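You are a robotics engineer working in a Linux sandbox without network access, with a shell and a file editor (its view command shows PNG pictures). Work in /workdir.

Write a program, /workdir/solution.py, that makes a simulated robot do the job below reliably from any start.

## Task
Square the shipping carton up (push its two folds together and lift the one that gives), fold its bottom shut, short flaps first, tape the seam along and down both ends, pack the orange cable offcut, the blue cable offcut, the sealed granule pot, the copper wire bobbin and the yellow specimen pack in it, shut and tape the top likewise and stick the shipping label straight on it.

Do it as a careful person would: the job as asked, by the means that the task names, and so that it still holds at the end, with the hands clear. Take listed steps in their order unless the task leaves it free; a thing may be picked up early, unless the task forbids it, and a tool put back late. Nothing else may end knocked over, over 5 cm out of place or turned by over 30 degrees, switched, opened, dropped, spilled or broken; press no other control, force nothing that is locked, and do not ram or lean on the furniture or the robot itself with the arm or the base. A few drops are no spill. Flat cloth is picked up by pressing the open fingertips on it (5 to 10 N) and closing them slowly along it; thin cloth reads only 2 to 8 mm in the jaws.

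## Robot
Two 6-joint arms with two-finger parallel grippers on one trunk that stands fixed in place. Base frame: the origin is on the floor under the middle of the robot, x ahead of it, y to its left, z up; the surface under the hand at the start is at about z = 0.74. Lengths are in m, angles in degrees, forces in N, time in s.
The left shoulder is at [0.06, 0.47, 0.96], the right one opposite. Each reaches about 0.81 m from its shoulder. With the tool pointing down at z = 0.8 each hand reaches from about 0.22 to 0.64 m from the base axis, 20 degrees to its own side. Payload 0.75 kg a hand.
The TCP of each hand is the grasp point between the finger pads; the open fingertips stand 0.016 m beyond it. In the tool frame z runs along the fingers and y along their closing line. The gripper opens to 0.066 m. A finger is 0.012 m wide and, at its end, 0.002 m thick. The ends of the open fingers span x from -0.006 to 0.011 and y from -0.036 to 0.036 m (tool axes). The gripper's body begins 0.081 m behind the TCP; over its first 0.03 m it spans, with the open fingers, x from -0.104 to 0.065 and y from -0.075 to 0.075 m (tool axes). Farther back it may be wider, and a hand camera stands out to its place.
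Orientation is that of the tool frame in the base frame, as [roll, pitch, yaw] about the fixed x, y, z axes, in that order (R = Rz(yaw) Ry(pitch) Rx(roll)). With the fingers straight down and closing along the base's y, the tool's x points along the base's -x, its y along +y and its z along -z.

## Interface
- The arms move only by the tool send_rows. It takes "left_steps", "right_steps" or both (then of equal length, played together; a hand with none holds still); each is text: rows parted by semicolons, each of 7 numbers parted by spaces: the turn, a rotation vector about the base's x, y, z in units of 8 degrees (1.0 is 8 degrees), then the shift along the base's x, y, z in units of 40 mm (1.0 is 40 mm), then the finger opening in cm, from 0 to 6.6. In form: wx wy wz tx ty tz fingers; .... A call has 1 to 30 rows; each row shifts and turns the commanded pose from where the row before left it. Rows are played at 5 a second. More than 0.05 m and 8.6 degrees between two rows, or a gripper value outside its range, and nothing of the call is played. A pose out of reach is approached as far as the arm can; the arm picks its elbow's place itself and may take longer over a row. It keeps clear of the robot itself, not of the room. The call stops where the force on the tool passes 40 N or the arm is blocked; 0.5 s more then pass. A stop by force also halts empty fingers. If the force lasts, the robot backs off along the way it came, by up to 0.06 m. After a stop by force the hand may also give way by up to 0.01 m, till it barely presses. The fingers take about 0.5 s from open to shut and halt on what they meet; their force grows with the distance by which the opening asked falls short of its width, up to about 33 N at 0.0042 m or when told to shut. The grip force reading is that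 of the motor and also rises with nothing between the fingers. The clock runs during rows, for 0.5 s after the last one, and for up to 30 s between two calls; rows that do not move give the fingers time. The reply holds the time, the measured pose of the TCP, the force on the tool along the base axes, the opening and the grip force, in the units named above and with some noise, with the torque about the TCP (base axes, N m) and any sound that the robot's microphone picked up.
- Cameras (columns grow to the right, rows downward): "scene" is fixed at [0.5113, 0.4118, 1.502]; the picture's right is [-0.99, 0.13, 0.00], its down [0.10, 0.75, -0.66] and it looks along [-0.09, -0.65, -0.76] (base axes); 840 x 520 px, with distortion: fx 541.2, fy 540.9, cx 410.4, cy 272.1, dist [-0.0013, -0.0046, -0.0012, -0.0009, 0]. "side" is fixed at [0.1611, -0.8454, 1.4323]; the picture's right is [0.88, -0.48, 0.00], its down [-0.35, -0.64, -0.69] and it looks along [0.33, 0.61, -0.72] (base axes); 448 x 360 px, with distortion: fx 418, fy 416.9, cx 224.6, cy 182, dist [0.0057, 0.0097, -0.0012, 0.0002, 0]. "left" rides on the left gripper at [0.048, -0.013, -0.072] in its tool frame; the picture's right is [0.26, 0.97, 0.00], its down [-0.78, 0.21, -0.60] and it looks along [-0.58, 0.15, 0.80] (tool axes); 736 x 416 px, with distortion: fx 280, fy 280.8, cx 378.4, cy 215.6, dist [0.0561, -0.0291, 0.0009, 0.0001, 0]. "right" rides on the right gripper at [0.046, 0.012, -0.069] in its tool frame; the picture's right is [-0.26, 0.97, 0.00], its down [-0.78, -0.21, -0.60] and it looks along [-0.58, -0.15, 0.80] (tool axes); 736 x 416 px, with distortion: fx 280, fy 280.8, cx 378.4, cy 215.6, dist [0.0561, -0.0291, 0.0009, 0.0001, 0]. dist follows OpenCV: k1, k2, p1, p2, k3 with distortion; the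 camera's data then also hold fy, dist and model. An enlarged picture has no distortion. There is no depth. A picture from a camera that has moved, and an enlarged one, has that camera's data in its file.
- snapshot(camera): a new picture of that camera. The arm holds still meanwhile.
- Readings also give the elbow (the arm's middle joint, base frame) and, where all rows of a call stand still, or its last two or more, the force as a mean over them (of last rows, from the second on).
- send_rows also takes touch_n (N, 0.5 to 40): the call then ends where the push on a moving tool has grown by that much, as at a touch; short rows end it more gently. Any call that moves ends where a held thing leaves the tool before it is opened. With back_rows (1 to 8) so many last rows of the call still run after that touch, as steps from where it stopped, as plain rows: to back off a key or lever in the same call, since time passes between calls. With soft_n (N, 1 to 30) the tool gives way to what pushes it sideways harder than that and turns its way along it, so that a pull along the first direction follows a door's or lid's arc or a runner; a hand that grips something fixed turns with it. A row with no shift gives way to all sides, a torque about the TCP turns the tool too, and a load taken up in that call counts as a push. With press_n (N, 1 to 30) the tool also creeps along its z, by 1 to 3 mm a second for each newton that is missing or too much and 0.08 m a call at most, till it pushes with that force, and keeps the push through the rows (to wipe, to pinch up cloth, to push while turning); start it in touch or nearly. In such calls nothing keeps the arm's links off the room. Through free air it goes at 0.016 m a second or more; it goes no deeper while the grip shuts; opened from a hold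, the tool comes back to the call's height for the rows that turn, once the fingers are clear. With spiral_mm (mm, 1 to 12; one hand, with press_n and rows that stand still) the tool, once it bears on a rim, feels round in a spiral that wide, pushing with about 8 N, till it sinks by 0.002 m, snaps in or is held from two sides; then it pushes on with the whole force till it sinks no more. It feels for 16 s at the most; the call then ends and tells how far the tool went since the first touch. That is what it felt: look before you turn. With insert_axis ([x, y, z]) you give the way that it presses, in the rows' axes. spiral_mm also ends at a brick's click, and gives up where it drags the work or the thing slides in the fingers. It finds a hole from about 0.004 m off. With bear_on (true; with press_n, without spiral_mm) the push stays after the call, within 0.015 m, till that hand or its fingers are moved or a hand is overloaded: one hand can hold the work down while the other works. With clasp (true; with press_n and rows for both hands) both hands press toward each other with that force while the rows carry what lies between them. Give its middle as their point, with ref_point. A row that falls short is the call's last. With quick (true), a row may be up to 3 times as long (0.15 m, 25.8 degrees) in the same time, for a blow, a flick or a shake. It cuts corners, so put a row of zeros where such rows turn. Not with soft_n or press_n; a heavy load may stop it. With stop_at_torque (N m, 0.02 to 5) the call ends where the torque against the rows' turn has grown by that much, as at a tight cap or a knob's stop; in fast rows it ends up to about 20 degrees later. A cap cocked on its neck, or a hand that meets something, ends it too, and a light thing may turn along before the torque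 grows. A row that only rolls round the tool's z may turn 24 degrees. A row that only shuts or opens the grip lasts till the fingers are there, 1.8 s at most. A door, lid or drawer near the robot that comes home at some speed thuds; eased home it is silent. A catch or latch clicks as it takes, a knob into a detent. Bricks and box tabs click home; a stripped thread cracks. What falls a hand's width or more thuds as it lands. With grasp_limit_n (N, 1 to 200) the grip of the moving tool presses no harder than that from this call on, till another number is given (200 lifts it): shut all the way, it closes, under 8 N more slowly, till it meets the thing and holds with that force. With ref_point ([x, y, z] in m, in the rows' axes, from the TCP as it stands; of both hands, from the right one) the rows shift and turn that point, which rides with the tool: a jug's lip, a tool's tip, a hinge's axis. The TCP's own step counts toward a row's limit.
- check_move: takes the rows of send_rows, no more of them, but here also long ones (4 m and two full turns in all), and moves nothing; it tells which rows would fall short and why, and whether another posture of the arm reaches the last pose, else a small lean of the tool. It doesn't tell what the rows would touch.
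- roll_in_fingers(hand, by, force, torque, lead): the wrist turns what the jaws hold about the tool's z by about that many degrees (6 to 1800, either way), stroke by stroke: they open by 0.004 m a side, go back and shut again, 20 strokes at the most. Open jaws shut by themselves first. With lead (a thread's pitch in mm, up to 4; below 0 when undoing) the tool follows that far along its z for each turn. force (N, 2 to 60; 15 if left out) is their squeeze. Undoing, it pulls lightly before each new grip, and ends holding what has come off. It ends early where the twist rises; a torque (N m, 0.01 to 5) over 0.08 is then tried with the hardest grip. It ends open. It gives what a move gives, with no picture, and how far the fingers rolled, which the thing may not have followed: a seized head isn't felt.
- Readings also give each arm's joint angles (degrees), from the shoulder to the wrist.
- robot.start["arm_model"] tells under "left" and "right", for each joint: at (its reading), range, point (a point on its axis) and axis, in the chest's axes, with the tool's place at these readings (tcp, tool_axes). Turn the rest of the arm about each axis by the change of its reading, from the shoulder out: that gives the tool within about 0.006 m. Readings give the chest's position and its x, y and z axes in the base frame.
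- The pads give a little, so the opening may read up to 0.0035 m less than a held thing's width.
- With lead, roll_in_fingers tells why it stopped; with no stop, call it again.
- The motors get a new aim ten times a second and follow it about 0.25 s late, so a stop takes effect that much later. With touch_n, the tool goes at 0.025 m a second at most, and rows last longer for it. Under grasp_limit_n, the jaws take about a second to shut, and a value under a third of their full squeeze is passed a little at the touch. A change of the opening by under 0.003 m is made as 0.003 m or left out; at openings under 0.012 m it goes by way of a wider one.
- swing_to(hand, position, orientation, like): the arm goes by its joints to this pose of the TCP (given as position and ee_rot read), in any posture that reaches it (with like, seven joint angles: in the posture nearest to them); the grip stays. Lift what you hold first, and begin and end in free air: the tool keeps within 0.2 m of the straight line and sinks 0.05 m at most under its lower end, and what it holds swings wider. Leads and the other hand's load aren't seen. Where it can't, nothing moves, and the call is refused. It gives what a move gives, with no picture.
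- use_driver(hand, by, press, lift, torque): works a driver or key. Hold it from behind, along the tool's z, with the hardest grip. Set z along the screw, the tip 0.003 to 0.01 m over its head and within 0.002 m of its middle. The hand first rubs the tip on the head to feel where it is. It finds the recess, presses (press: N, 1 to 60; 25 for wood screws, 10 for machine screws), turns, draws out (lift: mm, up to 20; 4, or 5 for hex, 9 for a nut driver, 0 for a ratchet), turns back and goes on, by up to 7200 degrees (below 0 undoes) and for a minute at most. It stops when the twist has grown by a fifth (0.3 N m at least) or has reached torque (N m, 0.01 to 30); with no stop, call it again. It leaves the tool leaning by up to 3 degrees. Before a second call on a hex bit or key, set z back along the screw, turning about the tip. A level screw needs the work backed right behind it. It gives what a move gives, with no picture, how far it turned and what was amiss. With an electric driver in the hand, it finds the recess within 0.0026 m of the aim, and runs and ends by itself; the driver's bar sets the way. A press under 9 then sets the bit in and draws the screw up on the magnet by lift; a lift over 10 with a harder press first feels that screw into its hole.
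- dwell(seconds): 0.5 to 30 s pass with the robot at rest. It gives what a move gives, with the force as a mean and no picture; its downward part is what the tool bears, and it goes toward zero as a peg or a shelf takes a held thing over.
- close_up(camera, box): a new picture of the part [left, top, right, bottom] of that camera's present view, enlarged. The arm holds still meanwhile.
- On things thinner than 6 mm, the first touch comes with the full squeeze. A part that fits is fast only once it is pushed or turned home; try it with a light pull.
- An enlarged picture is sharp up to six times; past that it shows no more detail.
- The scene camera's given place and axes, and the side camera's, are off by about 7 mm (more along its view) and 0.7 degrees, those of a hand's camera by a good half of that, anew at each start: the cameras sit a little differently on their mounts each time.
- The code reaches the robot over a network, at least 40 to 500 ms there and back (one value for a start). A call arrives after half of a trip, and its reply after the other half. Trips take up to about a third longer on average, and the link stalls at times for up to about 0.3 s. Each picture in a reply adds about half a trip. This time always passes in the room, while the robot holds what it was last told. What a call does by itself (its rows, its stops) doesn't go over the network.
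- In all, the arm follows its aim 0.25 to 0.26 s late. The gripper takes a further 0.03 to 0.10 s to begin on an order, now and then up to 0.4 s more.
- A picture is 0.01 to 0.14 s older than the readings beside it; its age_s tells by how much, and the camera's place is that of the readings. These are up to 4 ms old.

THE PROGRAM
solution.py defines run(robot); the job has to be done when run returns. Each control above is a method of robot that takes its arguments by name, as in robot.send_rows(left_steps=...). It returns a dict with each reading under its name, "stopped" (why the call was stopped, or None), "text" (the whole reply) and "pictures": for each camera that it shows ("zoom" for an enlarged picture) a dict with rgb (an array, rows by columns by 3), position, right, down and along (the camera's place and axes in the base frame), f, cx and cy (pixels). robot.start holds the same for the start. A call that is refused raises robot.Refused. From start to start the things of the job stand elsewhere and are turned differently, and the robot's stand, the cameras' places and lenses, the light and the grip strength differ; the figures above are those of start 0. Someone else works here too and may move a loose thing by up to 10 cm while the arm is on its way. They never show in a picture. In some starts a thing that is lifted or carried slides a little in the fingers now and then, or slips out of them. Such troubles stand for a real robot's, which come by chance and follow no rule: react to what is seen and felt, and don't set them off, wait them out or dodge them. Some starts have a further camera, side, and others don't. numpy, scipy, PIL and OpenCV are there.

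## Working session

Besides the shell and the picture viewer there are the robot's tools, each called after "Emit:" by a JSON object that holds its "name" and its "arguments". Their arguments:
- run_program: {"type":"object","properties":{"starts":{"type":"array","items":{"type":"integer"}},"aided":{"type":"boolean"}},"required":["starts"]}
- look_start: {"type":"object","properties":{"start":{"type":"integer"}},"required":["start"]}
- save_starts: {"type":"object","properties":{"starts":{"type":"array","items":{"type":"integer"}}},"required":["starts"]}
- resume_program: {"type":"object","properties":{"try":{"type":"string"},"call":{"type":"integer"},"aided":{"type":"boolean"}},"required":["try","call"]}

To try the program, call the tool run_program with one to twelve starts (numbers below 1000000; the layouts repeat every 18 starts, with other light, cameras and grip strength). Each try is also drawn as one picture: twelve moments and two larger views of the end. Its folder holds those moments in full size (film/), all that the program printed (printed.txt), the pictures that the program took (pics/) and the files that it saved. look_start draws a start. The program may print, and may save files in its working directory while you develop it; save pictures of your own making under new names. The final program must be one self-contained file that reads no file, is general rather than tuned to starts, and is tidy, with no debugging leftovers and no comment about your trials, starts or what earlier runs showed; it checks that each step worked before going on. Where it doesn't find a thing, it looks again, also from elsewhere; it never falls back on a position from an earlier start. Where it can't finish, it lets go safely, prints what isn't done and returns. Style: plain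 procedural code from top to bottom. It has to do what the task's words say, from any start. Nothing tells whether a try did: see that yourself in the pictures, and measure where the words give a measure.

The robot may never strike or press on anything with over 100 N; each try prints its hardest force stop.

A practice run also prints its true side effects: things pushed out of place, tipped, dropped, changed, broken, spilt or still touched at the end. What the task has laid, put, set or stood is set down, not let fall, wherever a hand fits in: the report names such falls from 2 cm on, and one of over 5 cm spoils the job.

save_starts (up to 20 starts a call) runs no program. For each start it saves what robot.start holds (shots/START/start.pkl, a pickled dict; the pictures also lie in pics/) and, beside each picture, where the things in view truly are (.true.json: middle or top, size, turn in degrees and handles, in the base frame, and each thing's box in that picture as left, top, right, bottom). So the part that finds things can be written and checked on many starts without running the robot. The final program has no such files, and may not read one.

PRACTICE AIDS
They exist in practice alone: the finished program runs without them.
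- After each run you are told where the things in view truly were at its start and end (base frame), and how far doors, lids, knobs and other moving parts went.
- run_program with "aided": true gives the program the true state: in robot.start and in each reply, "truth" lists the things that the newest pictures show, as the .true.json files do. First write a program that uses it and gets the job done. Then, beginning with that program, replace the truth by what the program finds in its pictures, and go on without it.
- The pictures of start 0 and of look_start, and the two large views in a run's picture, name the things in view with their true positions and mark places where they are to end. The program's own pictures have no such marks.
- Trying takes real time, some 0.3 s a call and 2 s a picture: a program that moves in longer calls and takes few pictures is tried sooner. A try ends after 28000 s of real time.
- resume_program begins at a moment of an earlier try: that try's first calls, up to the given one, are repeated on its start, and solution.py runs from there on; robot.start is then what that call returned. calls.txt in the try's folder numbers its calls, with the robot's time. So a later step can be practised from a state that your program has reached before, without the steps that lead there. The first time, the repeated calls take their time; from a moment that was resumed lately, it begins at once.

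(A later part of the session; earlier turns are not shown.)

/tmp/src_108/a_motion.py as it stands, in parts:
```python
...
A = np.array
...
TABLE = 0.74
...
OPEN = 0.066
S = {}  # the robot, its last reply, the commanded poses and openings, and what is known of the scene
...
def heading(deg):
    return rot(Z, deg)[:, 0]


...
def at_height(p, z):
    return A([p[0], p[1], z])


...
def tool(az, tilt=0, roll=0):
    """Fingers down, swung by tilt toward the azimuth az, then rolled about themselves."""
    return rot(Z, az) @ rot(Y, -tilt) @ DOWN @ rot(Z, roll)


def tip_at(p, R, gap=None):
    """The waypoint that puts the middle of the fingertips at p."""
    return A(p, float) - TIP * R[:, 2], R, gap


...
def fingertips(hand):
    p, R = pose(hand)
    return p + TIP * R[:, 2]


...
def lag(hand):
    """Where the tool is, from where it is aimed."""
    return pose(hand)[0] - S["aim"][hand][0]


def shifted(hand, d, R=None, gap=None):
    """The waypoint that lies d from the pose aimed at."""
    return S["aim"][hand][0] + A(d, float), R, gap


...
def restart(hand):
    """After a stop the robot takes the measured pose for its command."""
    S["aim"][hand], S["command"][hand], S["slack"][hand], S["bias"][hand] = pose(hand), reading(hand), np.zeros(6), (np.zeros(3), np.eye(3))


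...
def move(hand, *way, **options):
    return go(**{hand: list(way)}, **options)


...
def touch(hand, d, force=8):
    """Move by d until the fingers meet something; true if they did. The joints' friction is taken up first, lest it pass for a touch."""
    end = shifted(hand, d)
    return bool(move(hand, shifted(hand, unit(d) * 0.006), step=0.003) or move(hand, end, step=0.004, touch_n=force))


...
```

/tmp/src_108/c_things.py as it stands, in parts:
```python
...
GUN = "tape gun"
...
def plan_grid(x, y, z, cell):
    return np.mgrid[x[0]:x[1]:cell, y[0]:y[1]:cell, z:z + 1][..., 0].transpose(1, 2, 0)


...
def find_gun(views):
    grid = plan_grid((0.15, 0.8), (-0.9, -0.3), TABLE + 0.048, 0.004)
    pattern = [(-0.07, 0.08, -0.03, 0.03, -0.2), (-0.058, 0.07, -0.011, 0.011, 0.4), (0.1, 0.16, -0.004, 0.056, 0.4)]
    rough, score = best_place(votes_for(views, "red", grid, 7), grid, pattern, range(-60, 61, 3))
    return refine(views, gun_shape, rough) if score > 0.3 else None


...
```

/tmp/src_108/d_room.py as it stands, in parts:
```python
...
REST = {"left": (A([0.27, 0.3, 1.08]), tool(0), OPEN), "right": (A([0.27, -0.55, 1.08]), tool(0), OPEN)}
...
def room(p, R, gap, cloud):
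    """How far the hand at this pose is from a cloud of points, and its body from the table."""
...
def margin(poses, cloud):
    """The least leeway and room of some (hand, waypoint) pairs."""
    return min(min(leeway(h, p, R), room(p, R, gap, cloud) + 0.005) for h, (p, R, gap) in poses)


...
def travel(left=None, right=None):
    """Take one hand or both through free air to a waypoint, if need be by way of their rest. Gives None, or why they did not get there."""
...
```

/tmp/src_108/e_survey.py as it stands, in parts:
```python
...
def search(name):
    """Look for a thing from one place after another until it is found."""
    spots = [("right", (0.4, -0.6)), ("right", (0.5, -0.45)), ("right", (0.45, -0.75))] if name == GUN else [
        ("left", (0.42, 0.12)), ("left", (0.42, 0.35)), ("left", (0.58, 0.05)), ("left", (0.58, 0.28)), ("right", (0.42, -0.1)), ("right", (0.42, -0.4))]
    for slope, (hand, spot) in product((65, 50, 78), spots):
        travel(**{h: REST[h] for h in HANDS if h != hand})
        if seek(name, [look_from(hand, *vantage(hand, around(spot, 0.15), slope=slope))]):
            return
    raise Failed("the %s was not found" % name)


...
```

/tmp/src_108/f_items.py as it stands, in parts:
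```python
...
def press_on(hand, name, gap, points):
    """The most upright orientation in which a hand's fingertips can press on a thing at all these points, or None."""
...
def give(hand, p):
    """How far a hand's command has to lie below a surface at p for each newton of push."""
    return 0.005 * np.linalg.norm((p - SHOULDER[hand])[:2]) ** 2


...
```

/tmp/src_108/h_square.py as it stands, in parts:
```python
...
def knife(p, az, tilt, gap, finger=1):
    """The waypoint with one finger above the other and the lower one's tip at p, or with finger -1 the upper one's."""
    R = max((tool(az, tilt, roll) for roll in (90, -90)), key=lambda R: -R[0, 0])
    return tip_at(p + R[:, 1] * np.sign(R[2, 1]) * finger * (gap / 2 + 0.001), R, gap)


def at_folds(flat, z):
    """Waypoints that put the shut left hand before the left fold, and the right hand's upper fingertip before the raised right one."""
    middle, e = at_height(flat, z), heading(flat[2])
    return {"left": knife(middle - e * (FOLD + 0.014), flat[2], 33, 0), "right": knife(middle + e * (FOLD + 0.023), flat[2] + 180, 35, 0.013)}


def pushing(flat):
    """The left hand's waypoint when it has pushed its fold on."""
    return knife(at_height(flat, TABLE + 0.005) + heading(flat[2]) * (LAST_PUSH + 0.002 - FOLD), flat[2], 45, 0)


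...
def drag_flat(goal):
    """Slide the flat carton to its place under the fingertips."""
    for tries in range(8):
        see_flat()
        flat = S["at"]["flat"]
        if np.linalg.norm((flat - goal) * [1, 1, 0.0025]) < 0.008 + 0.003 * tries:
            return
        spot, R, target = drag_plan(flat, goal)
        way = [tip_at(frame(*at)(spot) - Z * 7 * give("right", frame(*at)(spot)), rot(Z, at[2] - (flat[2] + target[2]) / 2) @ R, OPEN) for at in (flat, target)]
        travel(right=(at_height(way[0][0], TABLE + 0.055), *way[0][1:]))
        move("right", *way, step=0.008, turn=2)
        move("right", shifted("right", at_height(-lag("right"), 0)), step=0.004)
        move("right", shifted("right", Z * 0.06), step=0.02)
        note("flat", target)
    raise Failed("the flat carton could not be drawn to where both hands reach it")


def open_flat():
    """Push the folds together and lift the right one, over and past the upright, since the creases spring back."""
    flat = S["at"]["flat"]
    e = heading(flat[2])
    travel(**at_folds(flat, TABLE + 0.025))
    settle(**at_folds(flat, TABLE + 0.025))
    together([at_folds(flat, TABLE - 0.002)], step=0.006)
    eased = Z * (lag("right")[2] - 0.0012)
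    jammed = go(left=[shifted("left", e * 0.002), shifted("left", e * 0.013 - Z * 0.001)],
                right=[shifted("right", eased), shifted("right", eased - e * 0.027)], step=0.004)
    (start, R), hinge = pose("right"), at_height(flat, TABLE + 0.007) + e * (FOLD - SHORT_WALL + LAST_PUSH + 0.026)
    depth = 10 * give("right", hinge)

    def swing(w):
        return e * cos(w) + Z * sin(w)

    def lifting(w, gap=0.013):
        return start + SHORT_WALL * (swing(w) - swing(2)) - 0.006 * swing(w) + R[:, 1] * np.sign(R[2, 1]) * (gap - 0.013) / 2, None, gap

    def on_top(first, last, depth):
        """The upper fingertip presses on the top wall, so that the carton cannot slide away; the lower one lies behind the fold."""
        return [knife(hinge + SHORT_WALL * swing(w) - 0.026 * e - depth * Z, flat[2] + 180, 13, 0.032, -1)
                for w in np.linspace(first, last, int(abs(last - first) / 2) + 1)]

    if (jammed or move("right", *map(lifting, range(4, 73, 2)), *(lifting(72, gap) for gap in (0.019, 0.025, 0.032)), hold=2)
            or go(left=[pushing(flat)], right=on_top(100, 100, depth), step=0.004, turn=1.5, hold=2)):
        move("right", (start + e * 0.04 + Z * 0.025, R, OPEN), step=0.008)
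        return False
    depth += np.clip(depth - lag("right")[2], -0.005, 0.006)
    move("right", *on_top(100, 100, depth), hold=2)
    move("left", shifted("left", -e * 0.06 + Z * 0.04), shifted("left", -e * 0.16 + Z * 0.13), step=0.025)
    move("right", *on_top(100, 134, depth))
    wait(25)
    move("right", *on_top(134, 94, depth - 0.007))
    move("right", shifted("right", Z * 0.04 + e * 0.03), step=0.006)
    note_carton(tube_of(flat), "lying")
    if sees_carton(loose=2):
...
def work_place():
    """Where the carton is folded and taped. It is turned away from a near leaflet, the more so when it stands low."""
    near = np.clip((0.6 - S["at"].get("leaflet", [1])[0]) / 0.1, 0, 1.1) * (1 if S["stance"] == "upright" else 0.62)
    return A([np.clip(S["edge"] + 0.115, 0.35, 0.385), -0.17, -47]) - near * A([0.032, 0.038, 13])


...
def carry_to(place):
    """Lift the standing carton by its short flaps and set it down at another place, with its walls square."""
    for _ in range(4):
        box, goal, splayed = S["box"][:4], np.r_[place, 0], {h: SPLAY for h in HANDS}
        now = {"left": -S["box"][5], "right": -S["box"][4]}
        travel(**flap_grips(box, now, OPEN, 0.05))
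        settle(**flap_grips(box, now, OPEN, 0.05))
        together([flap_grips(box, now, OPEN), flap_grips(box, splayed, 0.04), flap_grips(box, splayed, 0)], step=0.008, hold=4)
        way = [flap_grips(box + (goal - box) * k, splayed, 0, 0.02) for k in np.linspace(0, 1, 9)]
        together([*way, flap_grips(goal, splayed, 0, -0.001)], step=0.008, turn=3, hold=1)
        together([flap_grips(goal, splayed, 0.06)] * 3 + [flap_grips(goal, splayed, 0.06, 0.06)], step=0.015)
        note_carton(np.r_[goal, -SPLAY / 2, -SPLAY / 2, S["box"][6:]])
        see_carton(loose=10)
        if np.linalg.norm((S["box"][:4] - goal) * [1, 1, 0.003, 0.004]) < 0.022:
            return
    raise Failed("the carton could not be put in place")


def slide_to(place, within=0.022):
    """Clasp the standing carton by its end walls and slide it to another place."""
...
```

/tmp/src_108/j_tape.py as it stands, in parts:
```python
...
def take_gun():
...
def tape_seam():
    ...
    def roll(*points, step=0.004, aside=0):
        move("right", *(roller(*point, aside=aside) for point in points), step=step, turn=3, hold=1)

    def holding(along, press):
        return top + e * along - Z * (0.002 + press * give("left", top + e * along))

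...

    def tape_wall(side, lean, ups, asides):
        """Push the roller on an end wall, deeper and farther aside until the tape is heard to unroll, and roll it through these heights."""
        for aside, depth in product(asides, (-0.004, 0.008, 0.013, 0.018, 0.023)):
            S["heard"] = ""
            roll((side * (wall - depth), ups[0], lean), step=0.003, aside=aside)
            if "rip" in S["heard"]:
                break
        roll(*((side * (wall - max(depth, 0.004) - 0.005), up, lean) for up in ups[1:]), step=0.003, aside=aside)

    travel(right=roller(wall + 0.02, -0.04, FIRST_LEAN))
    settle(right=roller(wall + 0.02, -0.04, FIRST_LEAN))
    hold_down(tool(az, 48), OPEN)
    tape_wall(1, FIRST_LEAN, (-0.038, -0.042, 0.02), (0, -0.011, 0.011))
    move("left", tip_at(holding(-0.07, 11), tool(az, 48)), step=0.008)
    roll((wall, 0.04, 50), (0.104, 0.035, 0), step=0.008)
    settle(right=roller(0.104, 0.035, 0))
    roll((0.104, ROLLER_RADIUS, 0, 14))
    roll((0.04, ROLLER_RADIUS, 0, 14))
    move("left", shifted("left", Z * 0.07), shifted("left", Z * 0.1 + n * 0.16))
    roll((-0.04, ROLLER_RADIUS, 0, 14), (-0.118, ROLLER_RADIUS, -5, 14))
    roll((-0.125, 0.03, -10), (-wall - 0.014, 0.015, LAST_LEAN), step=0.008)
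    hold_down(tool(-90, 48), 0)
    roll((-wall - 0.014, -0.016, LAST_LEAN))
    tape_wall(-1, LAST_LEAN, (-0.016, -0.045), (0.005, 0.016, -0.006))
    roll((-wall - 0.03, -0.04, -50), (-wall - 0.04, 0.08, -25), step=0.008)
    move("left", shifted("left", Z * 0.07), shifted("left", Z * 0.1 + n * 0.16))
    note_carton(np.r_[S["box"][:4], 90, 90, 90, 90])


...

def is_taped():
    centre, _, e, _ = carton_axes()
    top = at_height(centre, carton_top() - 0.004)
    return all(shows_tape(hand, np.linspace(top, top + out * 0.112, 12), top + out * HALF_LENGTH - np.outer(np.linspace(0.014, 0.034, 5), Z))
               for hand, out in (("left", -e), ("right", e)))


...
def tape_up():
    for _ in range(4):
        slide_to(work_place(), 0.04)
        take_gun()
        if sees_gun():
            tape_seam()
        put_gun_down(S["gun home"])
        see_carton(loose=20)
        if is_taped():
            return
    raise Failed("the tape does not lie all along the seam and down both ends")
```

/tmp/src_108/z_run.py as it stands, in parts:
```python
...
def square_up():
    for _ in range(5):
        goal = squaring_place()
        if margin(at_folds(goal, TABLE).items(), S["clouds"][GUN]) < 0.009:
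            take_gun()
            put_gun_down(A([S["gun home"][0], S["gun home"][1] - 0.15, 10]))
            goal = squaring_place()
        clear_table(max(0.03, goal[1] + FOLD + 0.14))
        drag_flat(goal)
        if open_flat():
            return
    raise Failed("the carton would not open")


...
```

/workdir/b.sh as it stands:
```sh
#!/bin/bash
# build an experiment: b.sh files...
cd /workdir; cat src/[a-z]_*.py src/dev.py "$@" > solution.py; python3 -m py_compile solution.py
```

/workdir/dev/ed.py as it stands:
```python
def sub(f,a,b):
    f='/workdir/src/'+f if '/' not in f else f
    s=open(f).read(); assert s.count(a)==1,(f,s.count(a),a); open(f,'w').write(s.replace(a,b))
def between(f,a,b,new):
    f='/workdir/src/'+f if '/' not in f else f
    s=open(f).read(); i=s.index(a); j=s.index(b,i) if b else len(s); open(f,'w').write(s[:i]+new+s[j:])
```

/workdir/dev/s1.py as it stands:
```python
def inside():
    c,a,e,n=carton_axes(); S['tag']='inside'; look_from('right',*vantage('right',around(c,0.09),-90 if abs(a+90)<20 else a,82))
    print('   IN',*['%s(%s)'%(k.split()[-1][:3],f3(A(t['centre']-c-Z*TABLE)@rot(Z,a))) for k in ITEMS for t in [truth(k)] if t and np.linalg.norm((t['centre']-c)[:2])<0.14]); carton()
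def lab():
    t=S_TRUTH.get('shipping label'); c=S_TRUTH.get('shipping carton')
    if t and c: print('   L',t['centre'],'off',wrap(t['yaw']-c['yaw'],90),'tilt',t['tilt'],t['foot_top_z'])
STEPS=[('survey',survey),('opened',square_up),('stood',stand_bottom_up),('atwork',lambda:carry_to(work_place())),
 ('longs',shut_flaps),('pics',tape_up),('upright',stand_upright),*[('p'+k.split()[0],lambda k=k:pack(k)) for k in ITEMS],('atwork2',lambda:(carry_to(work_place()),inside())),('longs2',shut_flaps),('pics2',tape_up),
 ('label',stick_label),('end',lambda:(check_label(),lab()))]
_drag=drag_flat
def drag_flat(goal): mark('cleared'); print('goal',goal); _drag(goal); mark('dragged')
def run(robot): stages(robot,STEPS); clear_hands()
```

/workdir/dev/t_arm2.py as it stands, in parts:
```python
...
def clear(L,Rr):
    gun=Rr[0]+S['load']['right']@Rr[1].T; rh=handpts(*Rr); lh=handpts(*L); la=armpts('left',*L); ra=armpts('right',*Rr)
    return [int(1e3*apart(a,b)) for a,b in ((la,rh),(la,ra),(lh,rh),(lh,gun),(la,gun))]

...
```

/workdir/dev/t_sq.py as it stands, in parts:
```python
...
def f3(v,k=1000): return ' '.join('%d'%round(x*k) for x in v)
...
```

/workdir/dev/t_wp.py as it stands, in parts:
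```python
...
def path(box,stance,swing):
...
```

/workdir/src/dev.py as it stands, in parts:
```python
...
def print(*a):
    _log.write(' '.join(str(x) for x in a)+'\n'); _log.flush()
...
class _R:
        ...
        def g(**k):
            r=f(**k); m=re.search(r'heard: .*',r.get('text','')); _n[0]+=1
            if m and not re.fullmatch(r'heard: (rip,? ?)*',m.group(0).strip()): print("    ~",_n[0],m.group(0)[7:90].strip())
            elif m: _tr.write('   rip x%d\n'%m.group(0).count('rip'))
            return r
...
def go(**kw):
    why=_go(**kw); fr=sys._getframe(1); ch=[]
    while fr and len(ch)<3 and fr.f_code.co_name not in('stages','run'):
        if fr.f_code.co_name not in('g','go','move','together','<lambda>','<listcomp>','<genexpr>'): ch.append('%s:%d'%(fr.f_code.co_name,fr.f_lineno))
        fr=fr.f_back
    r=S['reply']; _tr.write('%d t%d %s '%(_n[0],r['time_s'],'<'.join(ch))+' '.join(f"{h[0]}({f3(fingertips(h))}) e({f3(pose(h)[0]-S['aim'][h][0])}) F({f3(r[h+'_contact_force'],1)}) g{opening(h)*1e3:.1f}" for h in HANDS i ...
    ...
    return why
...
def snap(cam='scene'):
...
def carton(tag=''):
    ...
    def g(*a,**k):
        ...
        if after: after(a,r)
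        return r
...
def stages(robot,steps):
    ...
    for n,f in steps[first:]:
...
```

```bash
cd /workdir && cat dev/t_gm.py dev/t_sq.py dev/vt.py dev/t_tlen.py; ls dev
```

```text
exec(open('dev/t_sq.py').read().split("if __name__")[0])
for k,run in enumerate(RUNS):
    state(run,'survey')
    if k!=13: S['clouds'].pop('leaflet',None)
    g=squaring_place(); m=margin(at_folds(g,TABLE).items(),S['clouds'][GUN]); r=min(room(*w,S['clouds'][GUN]) for w in at_folds(g,TABLE).values())
    home=S['at'][GUN].copy(); note(GUN,A([home[0],home[1]-0.15,10])); g2=squaring_place()
    print(k,run,'gun',f3(home[:2]),int(home[2]),'goal',f3(g[:2]),g[2],'margin %d room %d'%(m*1e3,r*1e3),'| aside',f3(g2[:2]),g2[2],'edge %.3f'%S['edge'])
exec(open('dev/vt.py').read())
RUNS=['093_start54','099_start73','099_start74','093_start57','099_start58','099_start77','093_start60','099_start79','099_start80','093_start63','099_start64','099_start65','099_start66','099_start67','099_start86','093_start69','099_start70','093_start71']
def state(run,stage):
    for k,v in pickle.load(open(glob.glob('runs/'+run+'/state2.pkl')[0],'rb')).items():
        if v['stage']==stage: S.clear(); S.update(v); return True
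def f3(v,k=1000): return ' '.join('%d'%round(x*k) for x in v)
if __name__=='__main__':
  new=at_folds
  def old(flat, clear, z):
    middle, reach = at_height(flat, z), heading(flat[2]) * (FOLD + clear)
    return {"left": knife(middle - reach, flat[2], 33, 0), "right": knife(middle + reach, flat[2] + 180, 35, 0.013)}
  for run in RUNS:
    state(run,'survey'); out=[]
    for at_folds in (old,new):
        g=squaring_place(); cloud=obstacles('flat',*ITEMS); P=at_folds(g,0.015,TABLE+0.02); Q=at_folds(g,0.015,TABLE)
        out.append('%s %d  '%(f3(g[:2]),g[2])+' '.join('%s lee %d room %d/%d'%(h[0],leeway(h,*P[h][:2])*1e3,room(*P[h],cloud)*1e3,room(*Q[h],cloud)*1e3) for h in HANDS))
    print(run,' | '.join(out))
# offline test bench for the vision code
import sys,pickle,glob,os,json,time; sys.path.insert(0,'/workdir')
import lib
for _f in sorted(glob.glob('/workdir/src/[a-y]_*.py')): exec(compile(open(_f).read(),_f,'exec'))
np.set_printoptions(precision=2,suppress=True,linewidth=200)
def reset(): S.clear(); S.update(error={h:np.zeros(15) for h in HANDS},grey={},fingers={},eye={},at={},clouds={},load={},packed=[])
def img(v): return np.clip(v['rgb']*160,0,255).astype(np.uint8)[:,:,::-1].copy()
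def draw(v,shape,im=None,col=(0,255,0)):
    im=img(v) if im is None else im
    for colour,parts in shape:
        c=project(v,np.concatenate(parts)); i,j,t,p,n=outline(v,c,[len(q) for q in parts],2.5)
        for q in p: cv2.circle(im,tuple(np.int32(q*16)),16,col,-1,cv2.LINE_AA,4)
    return im
def topview(v,x0,x1,y0,y1,z,res):
    g=np.stack(np.meshgrid(np.arange(y1,y0,-res),np.arange(x1,x0,-res)),-1)[...,::-1]; P=np.concatenate([g,np.full(g.shape[:2]+(1,),z)],-1)
    return cv2.remap(img(v),np.float32(project(v,P)),None,cv2.INTER_CUBIC)
def load44(s):
    reset(); d=f'/workdir/runs/044_start{s}'; T=[t for t in pickle.load(open(d+'/truth.pkl','rb')) if t['name']=='shipping carton'][0]; V=[]
    for f,(h,r,cam,sl) in zip([f for f in sorted(glob.glob(d+'/pics/*[t].png')) if '/000' not in f],pickle.load(open(d+'/rec.pkl','rb'))):
        S['reply']=r; V.append(view_of(h,lib.loadpic(f)))
    return V,T
def loadrun(d,tags=None):
    """views of a run, with the calibration they had (or the last one)"""
    reset(); d=sorted(glob.glob('/workdir/runs/'+d+'*'))[0]; L=pickle.load(open(d+'/looks.pkl','rb')); V=[]
    fs=sorted([f for f in glob.glob(d+'/pics/*.png') if '/000' not in f and 'zoom' not in f],key=lambda s:int(os.path.basename(s).split('_')[0]))
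    js=[(f,json.load(open(f[:-4]+'.json'))['position']) for f in fs]
    for l in L:
        k=[i for i,(f,p) in enumerate(js) if f.endswith(l['camera']+'.png') and np.abs(A(p)-l['at']).max()<2e-4]
        if not k: continue
        f=js.pop(k[0])[0]; S['reply']=l['reply']; S['grey'].update(l['grey']); S['error']=l['error']
        if tags and not any(t in l['tag'] for t in tags): continue
        v=view_of(l['camera'],lib.loadpic(f)); v.update(tag=l['tag'],truth={t['name']:t for t in l['reply'].get('truth',[])},extra=l['extra'],file=f,reply=l['reply']); V.append(v)
    for h in HANDS:
        s=[v['bright'] for v in V if v['camera']==h and v['tag']=='survey']
        if s and 'finger_mask' in globals(): S['fingers'][h]=finger_mask([v for v in V if v['camera']==h and v['tag']=='survey'])
    return V
exec(open('/workdir/dev/vt.py').read())
rows=[]
for d in sys.argv[1:]:
    V=loadrun(d,['shows_tape']); out=[]; ims=[]
    for v in V:
        S['box']=v['extra']['box']; 
        if S['box'][4]<60: continue
        place=placed(v)[0]; centre, az, e, n = carton_axes()
        o=-e if v['camera']=='left' else e
        if abs((place-centre)@n)>0.25 or (place-centre)@o<0.1 or place[1]<-0.6: continue
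        best=None
        S['stance']='upright' if v['reply']['time_s']>900 else 'bottom up'
        top = at_height(centre, carton_top() - 0.004)
        g=top+o*HALF_LENGTH+np.multiply.outer(np.arange(0.01,-0.085,-0.001),Z)[:,None]+np.multiply.outer(np.arange(-0.06,0.06,0.001),n)[None]
        px=project(v,g); st=sample(np.float32(v['strength']),px); im=sample(img(v),px)
        m=st[:,50:70].mean(1)>np.median(st[:,:12])+0.2; k=[i for i in range(20,len(m)) if not m[i]]
        out.append('%s%s:%s'%(S['stance'][0],v['camera'][0],k[0]-10 if k else 85)); ims.append(im)
    print(d,*out); ims=(ims+[ims[0]*0]*8)[:7]; rows.append(np.hstack(ims))
cv2.imwrite('/tmp/a.png',np.vstack(rows))
a_motion_v1.py
cal1.py
cal2.py
cal3.py
core0.py
d1.py
design.py
e1.py
e10.py
e11.py
e12.py
e13.py
e14.py
e15.py
e16.py
e17.py
e18.py
e19.py
e2.py
e20.py
e21.py
e22.py
e23.py
e24.py
e25.py
e26.py
e27.py
e28.py
e29.py
e3.py
e30.py
e31.py
e32.py
e33.py
e34.py
e4.py
e40.py
e41.py
e42.py
e43.py
e44.py
e45.py
e46.py
e47.py
e48.py
e49.py
e5.py
e50.py
e6.py
e7.py
e8.py
e9.py
ed.py
f1.py
fl0.py
gun0.py
gun1.py
gun2.py
kin.py
l1.py
layouts.py
lg.sh
marks.sh
mont.py
pp.py
s1.py
s2.py
s3.py
t_arm.py
t_arm2.py
t_bob.py
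t_box.py
t_box2.py
t_expo.py
t_find.py
t_flat.py
t_gm.py
t_gun.py
t_gun2.py
t_gun3.py
t_gunfit.py
t_lay.py
t_leaf.py
t_leaf2.py
t_leaf3.py
t_leaf4.py
t_leaf5.py
t_plan.py
t_plan2.py
t_reach.py
t_route.py
t_sq.py
t_sq2.py
t_sq3.py
t_sq4.py
t_tag.py
t_tlen.py
t_wp.py
t_wp2.py
tr.py
vt.py
w0.py
x1.py
x_hand.py
```

```bash
cd /workdir && for s in 121 131 157; do echo == $s; sed -n '/MARK dragged/,/MARK opened/p' runs/109_start$s/log.txt | cut -c1-150 | head -42; done
```

```text
== 121
MARK dragged call 74 t= 137.1
   T 76 C(324 -218 742) yaw-87 W=2
   T 80 C(324 -218 742) yaw-87 W=2
   T 82 C(325 -211 742) yaw-87 W=2
   T 85 C(326 -213 743) yaw-87 W=79
  STOP 86 ['open_flat:1313', 'square_up:1853'] stopped in row 12 (left hand): F passed its limit at 40 N (the readings are from after the
   T 87 C(333 -245 744) yaw-88 W=91
  STOP 88 ['open_flat:1314', 'square_up:1853'] stopped in row 7 (right hand): F passed its limit at 45 N (the readings are from after the
   T 89 C(332 -259 742) yaw-88 W=94
MARK cleared call 94 t= 172.7
goal [  0.33  -0.3  -87.  ]
  FLAT 318 -245 -90.1 true 316 -280 -90.0
  FLAT 341 -299 -93.1 true 341 -302 -93.0
  FLAT 331 -299 -86.6 true 329 -301 -87.0
MARK dragged call 111 t= 198.0
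   T 113 C(325 -216 742) yaw-87 W=2
   T 116 C(325 -216 742) yaw-87 W=2
   T 118 C(326 -210 742) yaw-87 W=2
   T 121 C(328 -213 743) yaw-87 W=80
   T 123 C(333 -282 746) yaw-88 W=107
   T 125 C(332 -288 746) yaw-88 W=110
   T 127 C(331 -289 742) yaw-88 W=110
   T 129 C(330 -265 742) yaw-86 W=135
   T 132 C(330 -268 742) yaw-86 W=96
   T 134 C(330 -268 742) yaw-86 W=94
  BOX 137 lying 334 -261 -86 4 0 0 0 0 163/294
   T  C(330 -268 742) yaw-86 W=94
MARK opened call 138 t= 267.5
== 131
MARK dragged call 72 t= 139.4
   T 74 C(370 -131 742) yaw-95 W=2
   T 78 C(370 -131 742) yaw-95 W=2
   T 80 C(370 -129 743) yaw-95 W=2
  STOP 81 ['open_flat:1312', 'square_up:1853'] stopped in row 26 (right hand): F passed its limit at 40 N (the readings are from after th
   T 82 C(377 -122 780) yaw-93 W=2
   T 84 C(376 -129 742) yaw-93 W=2
MARK cleared call 89 t= 169.6
goal [  0.36  -0.22 -99.  ]
  FLAT 370 -232 -92.2 true 371 -230 -92.0
  FLAT 355 -218 -99.4 true 357 -215 -99.0
MARK dragged call 98 t= 182.7
   T 100 C(370 -131 742) yaw-99 W=2
   T 103 C(370 -131 742) yaw-99 W=2
   T 105 C(372 -126 742) yaw-99 W=2
   T 108 C(373 -127 744) yaw-100 W=79
   T 110 C(360 -198 746) yaw-100 W=107
   T 112 C(356 -209 747) yaw-100 W=113
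   T 114 C(355 -209 742) yaw-100 W=111
   T 116 C(362 -182 742) yaw-99 W=135
   T 119 C(357 -192 742) yaw-99 W=99
   T 121 C(357 -192 742) yaw-99 W=94
  BOX 124 lying 358 -189 -100 4 0 1 -1 0 251/293
   T  C(357 -192 742) yaw-99 W=94
MARK opened call 125 t= 252.5
== 157
MARK dragged call 75 t= 142.1
   T 77 C(325 -217 742) yaw-87 W=2
   T 80 C(325 -217 742) yaw-87 W=2
   T 82 C(326 -209 742) yaw-87 W=2
   T 85 C(326 -213 743) yaw-87 W=80
  STOP 86 ['open_flat:1313', 'square_up:1853'] stopped in row 10 (left hand): F passed its limit at 40 N (the readings are from after the
   T 87 C(332 -242 744) yaw-87 W=90
  STOP 88 ['open_flat:1314', 'square_up:1853'] stopped in row 7 (right hand): F passed its limit at 48 N (the readings are from after the
   T 89 C(332 -254 742) yaw-88 W=92
MARK cleared call 94 t= 177.8
goal [  0.33  -0.3  -87.  ]
  FLAT 323 -275 -89.8 true 319 -282 -91.0
  FLAT 351 -272 -93.0 true 352 -274 -93.0
  FLAT 330 -302 -88.0 true 330 -304 -88.0
MARK dragged call 109 t= 200.7
   T 111 C(327 -219 742) yaw-88 W=2
   T 114 C(327 -219 742) yaw-88 W=2
   T 116 C(328 -213 742) yaw-88 W=2
   T 119 C(329 -216 743) yaw-88 W=79
   T 121 C(332 -285 746) yaw-90 W=105
   T 123 C(332 -289 746) yaw-90 W=108
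   T 125 C(328 -287 742) yaw-89 W=106
   T 127 C(328 -272 742) yaw-88 W=135
   T 130 C(329 -270 742) yaw-88 W=95
   T 132 C(329 -270 742) yaw-88 W=94
  BOX 135 lying 332 -263 -88 4 0 0 0 0 185/277
   T  C(329 -270 742) yaw-88 W=94
MARK opened call 136 t= 271.6
```

```bash
cd /workdir && cat > dev/t_gm2.py <<'EOF'
exec(open('dev/t_sq.py').read().split("if __name__")[0])
import re
for d in sorted(glob.glob('runs/09[3-9]_*')+glob.glob('runs/10[0-9]_*')):
    if not os.path.exists(d+'/state2.pkl'): continue
    H=pickle.load(open(d+'/state2.pkl','rb')); goals=re.findall(r'goal \[(.*?)\]',open(d+'/log.txt').read()); k=0
    for key,v in H.items():
        if v['stage']=='dragged':
            S.clear(); S.update(v); flat=S['at']['flat']; g=A(goals[k].split(),float); k+=1
            m=lambda f:margin(at_folds(f,TABLE).items(),S['clouds'][GUN])*1e3
            r=lambda f:room(*at_folds(f,TABLE)['right'],S['clouds'][GUN])*1e3
            print(d[5:],'L%d'%(int(d.split('start')[1])%18),'goal',f3(g[:2]),g[2],'at',f3(flat[:2]),'%.1f'%flat[2],'margin %d -> %d  room %d -> %d'%(m(g),m(flat),r(g),r(flat)))
EOF
python3 dev/t_gm2.py | sort -k2,2V
```

```text
093_start54 L0 goal 340 -300 -90.0 at 340 -302 -90.1 margin 35 -> 35  room 31 -> 31
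107_start108 L0 goal 340 -300 -90.0 at 339 -299 -92.2 margin 35 -> 33  room 31 -> 31
099_start73 L1 goal 350 -280 -87.0 at 351 -286 -87.2 margin 10 -> 12  room 5 -> 7
099_start74 L2 goal 340 -330 -90.0 at 341 -334 -91.9 margin 18 -> 21  room 13 -> 22
093_start57 L3 goal 350 -280 -87.0 at 349 -283 -86.2 margin 36 -> 36  room 31 -> 31
093_start57 L3 goal 350 -280 -87.0 at 350 -278 -86.7 margin 36 -> 36  room 31 -> 31
107_start111 L3 goal 350 -280 -90.0 at 351 -280 -89.1 margin 36 -> 36  room 31 -> 31
093_start58 L4 goal 330 -210 -90.0 at 329 -204 -87.1 margin 4 -> 9  room 0 -> 4
093_start58 L4 goal 330 -210 -90.0 at 329 -209 -86.3 margin 4 -> 5  room 0 -> 0
099_start58 L4 goal 330 -200 -90.0 at 328 -195 -89.9 margin 12 -> 17  room 7 -> 12
099_start58 L4 goal 330 -200 -90.0 at 328 -200 -90.0 margin 12 -> 13  room 7 -> 8
106_start58 L4 goal 370 -200 -81.0 at 367 -198 -80.8 margin 22 -> 23  room 17 -> 18
099_start77 L5 goal 350 -150 -87.0 at 350 -149 -87.4 margin 5 -> 6  room 0 -> 1
109_start131 L5 goal 360 -220 -99.0 at 355 -218 -99.4 margin 17 -> 19  room 12 -> 14
109_start131 L5 goal 360 -220 -99.0 at 362 -219 -95.1 margin 17 -> -2  room 12 -> -7
093_start60 L6 goal 350 -200 -87.0 at 352 -198 -86.4 margin 11 -> 11  room 6 -> 6
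107_start114 L6 goal 350 -190 -96.0 at 349 -189 -95.3 margin 20 -> 16  room 15 -> 11
107_start114 L6 goal 350 -190 -96.0 at 349 -189 -95.8 margin 20 -> 19  room 15 -> 14
107_start114 L6 goal 350 -190 -96.0 at 351 -189 -96.0 margin 20 -> 19  room 15 -> 14
099_start79 L7 goal 370 -300 -90.0 at 372 -300 -89.5 margin 29 -> 29  room 31 -> 31
099_start80 L8 goal 350 -300 -87.0 at 351 -299 -86.6 margin 10 -> 10  room 5 -> 5
093_start63 L9 goal 340 -370 -87.0 at 339 -373 -87.3 margin -4 -> -6  room -9 -> -11
107_start117 L9 goal 330 -280 -90.0 at 330 -279 -90.3 margin 20 -> 20  room 15 -> 15
093_start64 L10 goal 360 -230 -87.0 at 358 -231 -86.1 margin -3 -> -5  room -8 -> -10
093_start64 L10 goal 360 -230 -87.0 at 358 -232 -87.1 margin -3 -> -5  room -8 -> -10
093_start64 L10 goal 360 -230 -87.0 at 359 -232 -87.2 margin -3 -> -6  room -8 -> -11
099_start64 L10 goal 360 -230 -87.0 at 360 -234 -86.8 margin -4 -> -4  room -9 -> -9
099_start64 L10 goal 360 -230 -87.0 at 361 -229 -86.8 margin -4 -> -5  room -9 -> -10
099_start64 L10 goal 360 -230 -87.0 at 365 -227 -85.7 margin -4 -> -4  room -9 -> -9
106_start64 L10 goal 340 -280 -87.0 at 338 -285 -86.4 margin 11 -> 10  room 6 -> 5
107_start100 L10 goal 340 -280 -87.0 at 338 -283 -85.8 margin 11 -> 10  room 6 -> 5
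093_start65 L11 goal 350 -330 -90.0 at 349 -331 -90.5 margin 11 -> 10  room 6 -> 5
099_start65 L11 goal 350 -330 -90.0 at 348 -330 -89.4 margin 11 -> 12  room 6 -> 7
099_start66 L12 goal 330 -210 -90.0 at 329 -206 -88.1 margin 7 -> 3  room 2 -> -1
106_start66 L12 goal 330 -280 -90.0 at 332 -282 -88.7 margin 13 -> 6  room 8 -> 1
093_start67 L13 goal 330 -370 -90.0 at 332 -373 -90.0 margin -4 -> -3  room -9 -> -8
099_start67 L13 goal 330 -370 -90.0 at 331 -371 -89.9 margin -4 -> -4  room -9 -> -9
099_start67 L13 goal 330 -370 -90.0 at 332 -362 -90.4 margin -4 -> 0  room -9 -> -4
106_start67 L13 goal 330 -300 -87.0 at 331 -300 -87.1 margin 13 -> 13  room 8 -> 8
107_start103 L13 goal 330 -300 -87.0 at 329 -298 -86.1 margin 13 -> 14  room 8 -> 9
109_start121 L13 goal 330 -300 -87.0 at 330 -300 -87.0 margin 13 -> 13  room 8 -> 8
109_start121 L13 goal 330 -300 -87.0 at 331 -299 -86.6 margin 13 -> 14  room 8 -> 9
109_start139 L13 goal 330 -300 -87.0 at 330 -300 -87.0 margin 14 -> 14  room 9 -> 9
109_start157 L13 goal 330 -300 -87.0 at 330 -300 -86.9 margin 13 -> 14  room 8 -> 9
109_start157 L13 goal 330 -300 -87.0 at 330 -302 -88.0 margin 13 -> 10  room 8 -> 5
099_start86 L14 goal 340 -300 -90.0 at 343 -295 -89.4 margin 13 -> 10  room 8 -> 5
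093_start69 L15 goal 350 -300 -90.0 at 344 -296 -89.6 margin 33 -> 36  room 31 -> 31
107_start105 L15 goal 350 -300 -90.0 at 346 -298 -88.5 margin 33 -> 36  room 31 -> 31
093_start70 L16 goal 340 -300 -90.0 at 340 -299 -90.5 margin 35 -> 35  room 31 -> 31
099_start70 L16 goal 340 -300 -90.0 at 343 -298 -89.5 margin 35 -> 36  room 31 -> 31
093_start71 L17 goal 350 -290 -93.0 at 351 -290 -90.7 margin 24 -> 20  room 19 -> 15
107_start107 L17 goal 340 -290 -90.0 at 342 -289 -89.5 margin 19 -> 18  room 14 -> 13
```

```bash
cd /workdir && cat > /tmp/e.py <<'EOF'
exec(open('/workdir/dev/ed.py').read())
# 1. second hold
between('j_tape.py','    def holding(along, press):','    def tape_wall(','''    def holding(p, press):
        return p - Z * (0.002 + press * give("left", p))

    def hold_down(p, R, gap):
        travel(left=tip_at(p + Z * 0.075, R, gap))
        move("left", tip_at(holding(p, 15), R), step=0.006, hold=1)

''')
sub('j_tape.py','hold_down(tool(az, 48), OPEN)','hold_down(top, tool(az, 48), OPEN)')
sub('j_tape.py','holding(-0.07, 11)','holding(top - 0.07 * e, 11)')
sub('j_tape.py','hold_down(tool(-90, 48), 0)','hold_down(top - 0.035 * e + 0.025 * n, tool(az - 47, 48), 0)')
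# 2. longer ends
sub('j_tape.py','(-0.038, -0.042, 0.02)','(-0.04, -0.046, 0.02)')
sub('j_tape.py','(-0.016, -0.045)','(-0.016, -0.052)')
sub('j_tape.py','roll((-wall - 0.03, -0.04, -50)','roll((-wall - 0.03, -0.044, -50)')
sub('j_tape.py','def is_taped():\n','def is_taped(down=0.034):\n    """Whether tape lies all along the seam and that far down both ends."""\n')
sub('j_tape.py','np.linspace(0.014, 0.034, 5), Z))\n               for','np.linspace(0.014, down, 5), Z))\n               for')
sub('j_tape.py','''    for _ in range(4):
        slide_to(work_place(), 0.04)
        take_gun()''','''    for down in (0.048, 0.034, 0.034, 0.034):
        slide_to(work_place(), 0.04)
        take_gun()''')
sub('j_tape.py','        if is_taped():\n','        if is_taped(down):\n')
# 3. open_flat
sub('h_square.py','''def pushing(flat):
    """The left hand's waypoint when it has pushed its fold on."""
    return knife(at_height(flat, TABLE + 0.005) +''','''def room_at_folds(flat):
    return margin(at_folds(flat, TABLE).items(), S["clouds"][GUN])


def pushing(flat, z=TABLE + 0.007):
    """The left hand's waypoint when it has pushed its fold on."""
    return knife(at_height(flat, z) +''')
sub('h_square.py','''< 0.008 + 0.003 * tries:
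''','''< 0.008 + 0.003 * tries and room_at_folds(flat) > 0.007 - 0.0015 * tries:
''')
between('h_square.py','    if (jammed or move("right", *map(lifting','    depth += np.clip','''    if (jammed or move("right", *map(lifting, range(4, 73, 2)))
            or go(left=[shifted("left", Z * (lag("left")[2] + 0.007))], right=[lifting(72, gap) for gap in (0.019, 0.025, 0.032)], hold=2)
            or go(left=[pushing(flat, floor + 0.007)], right=on_top(100, 100, depth), step=0.004, turn=1.5, hold=2)):
        go(left=[shifted("left", Z * 0.1 - e * 0.1)], right=[shifted("right", Z * 0.03 + e * 0.05)], step=0.012)
        return False
''')
sub('h_square.py','    eased = Z * (lag("right")[2] - 0.0012)\n','    floor, eased = fingertips("left")[2], Z * (lag("right")[2] - 0.0012)\n')
sub('h_square.py','''def open_flat():''','''def press_flat():
    """Press the carton flat again, since it may stand half open after a try that failed."""
    spot = at_height(S["at"]["flat"], TABLE) + 0.05 * heading(S["at"]["flat"][2])
    R = press_on("right", "flat", OPEN, [spot + Z * 0.012, spot + Z * 0.19])
    if R is not None and not travel(left=REST["left"], right=tip_at(spot + Z * 0.19, R, OPEN)):
        touch("right", -Z * 0.185, 12)
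        move("right", shifted("right", Z * 0.1), step=0.02)


def open_flat():''')
sub('z_run.py','if margin(at_folds(goal, TABLE).items(), S["clouds"][GUN]) < 0.009:','if room_at_folds(goal) < 0.009:')
sub('z_run.py','''        if open_flat():
            return
''','''        if open_flat():
            return
        press_flat()
''')
# 5. gun search
sub('c_things.py','grid = plan_grid((0.15, 0.8), (-0.9, -0.3), TABLE + 0.048, 0.004)','grid = plan_grid((0.15, 0.8), (-0.9, -0.2), TABLE + 0.048, 0.004)')
sub('e_survey.py','("right", (0.45, -0.75))]','("right", (0.45, -0.75)), ("right", (0.42, -0.3))]')
EOF
python3 /tmp/e.py && ./b.sh dev/s1.py && git diff --stat 2>/dev/null | tail -1; diff <(cat /tmp/src_108/[a-z]_*.py) <(cat src/[a-z]_*.py) | grep -c '^>' 
```

```text
41
```

```bash
cd /workdir && cat > dev/s4.py <<'EOF'
# forced failures in open_flat
_go4=go; _k=[0]
def go(**kw):
    fr=sys._getframe(1); names=[]
    while fr and len(names)<3: names.append(fr.f_code.co_name); fr=fr.f_back
    if names[0]=='open_flat' and kw.get('turn')==1.5:
        _k[0]+=1
        if _k[0]==1:   # stop half way through the push
            _go4(left=[shifted('left',heading(S['at']['flat'][2])*0.03)],right=[shifted('right',-heading(S['at']['flat'][2])*0.05+Z*0.005)],step=0.004); restart('left'); restart('right'); why='forced'
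        else: why=_go4(**kw)
    elif names[:2]==['move','open_flat'] and len(kw.get('right') or [])==35 and _k[0]==1:
        _k[0]+=1; kw['right']=kw['right'][:22]; _go4(**kw); restart('right'); why='forced'
    else: why=_go4(**kw)
    if ('open_flat' in names[:2] or 'press_flat' in names) and 'settle' not in names:
        snap('scene'); carton('%d %s'%(_n[0],why or ''))
    return why
STEPS=STEPS[:2]
def run(robot): stages(robot,STEPS)
EOF
./b.sh dev/s1.py dev/s4.py
```

```text
(no output)
```

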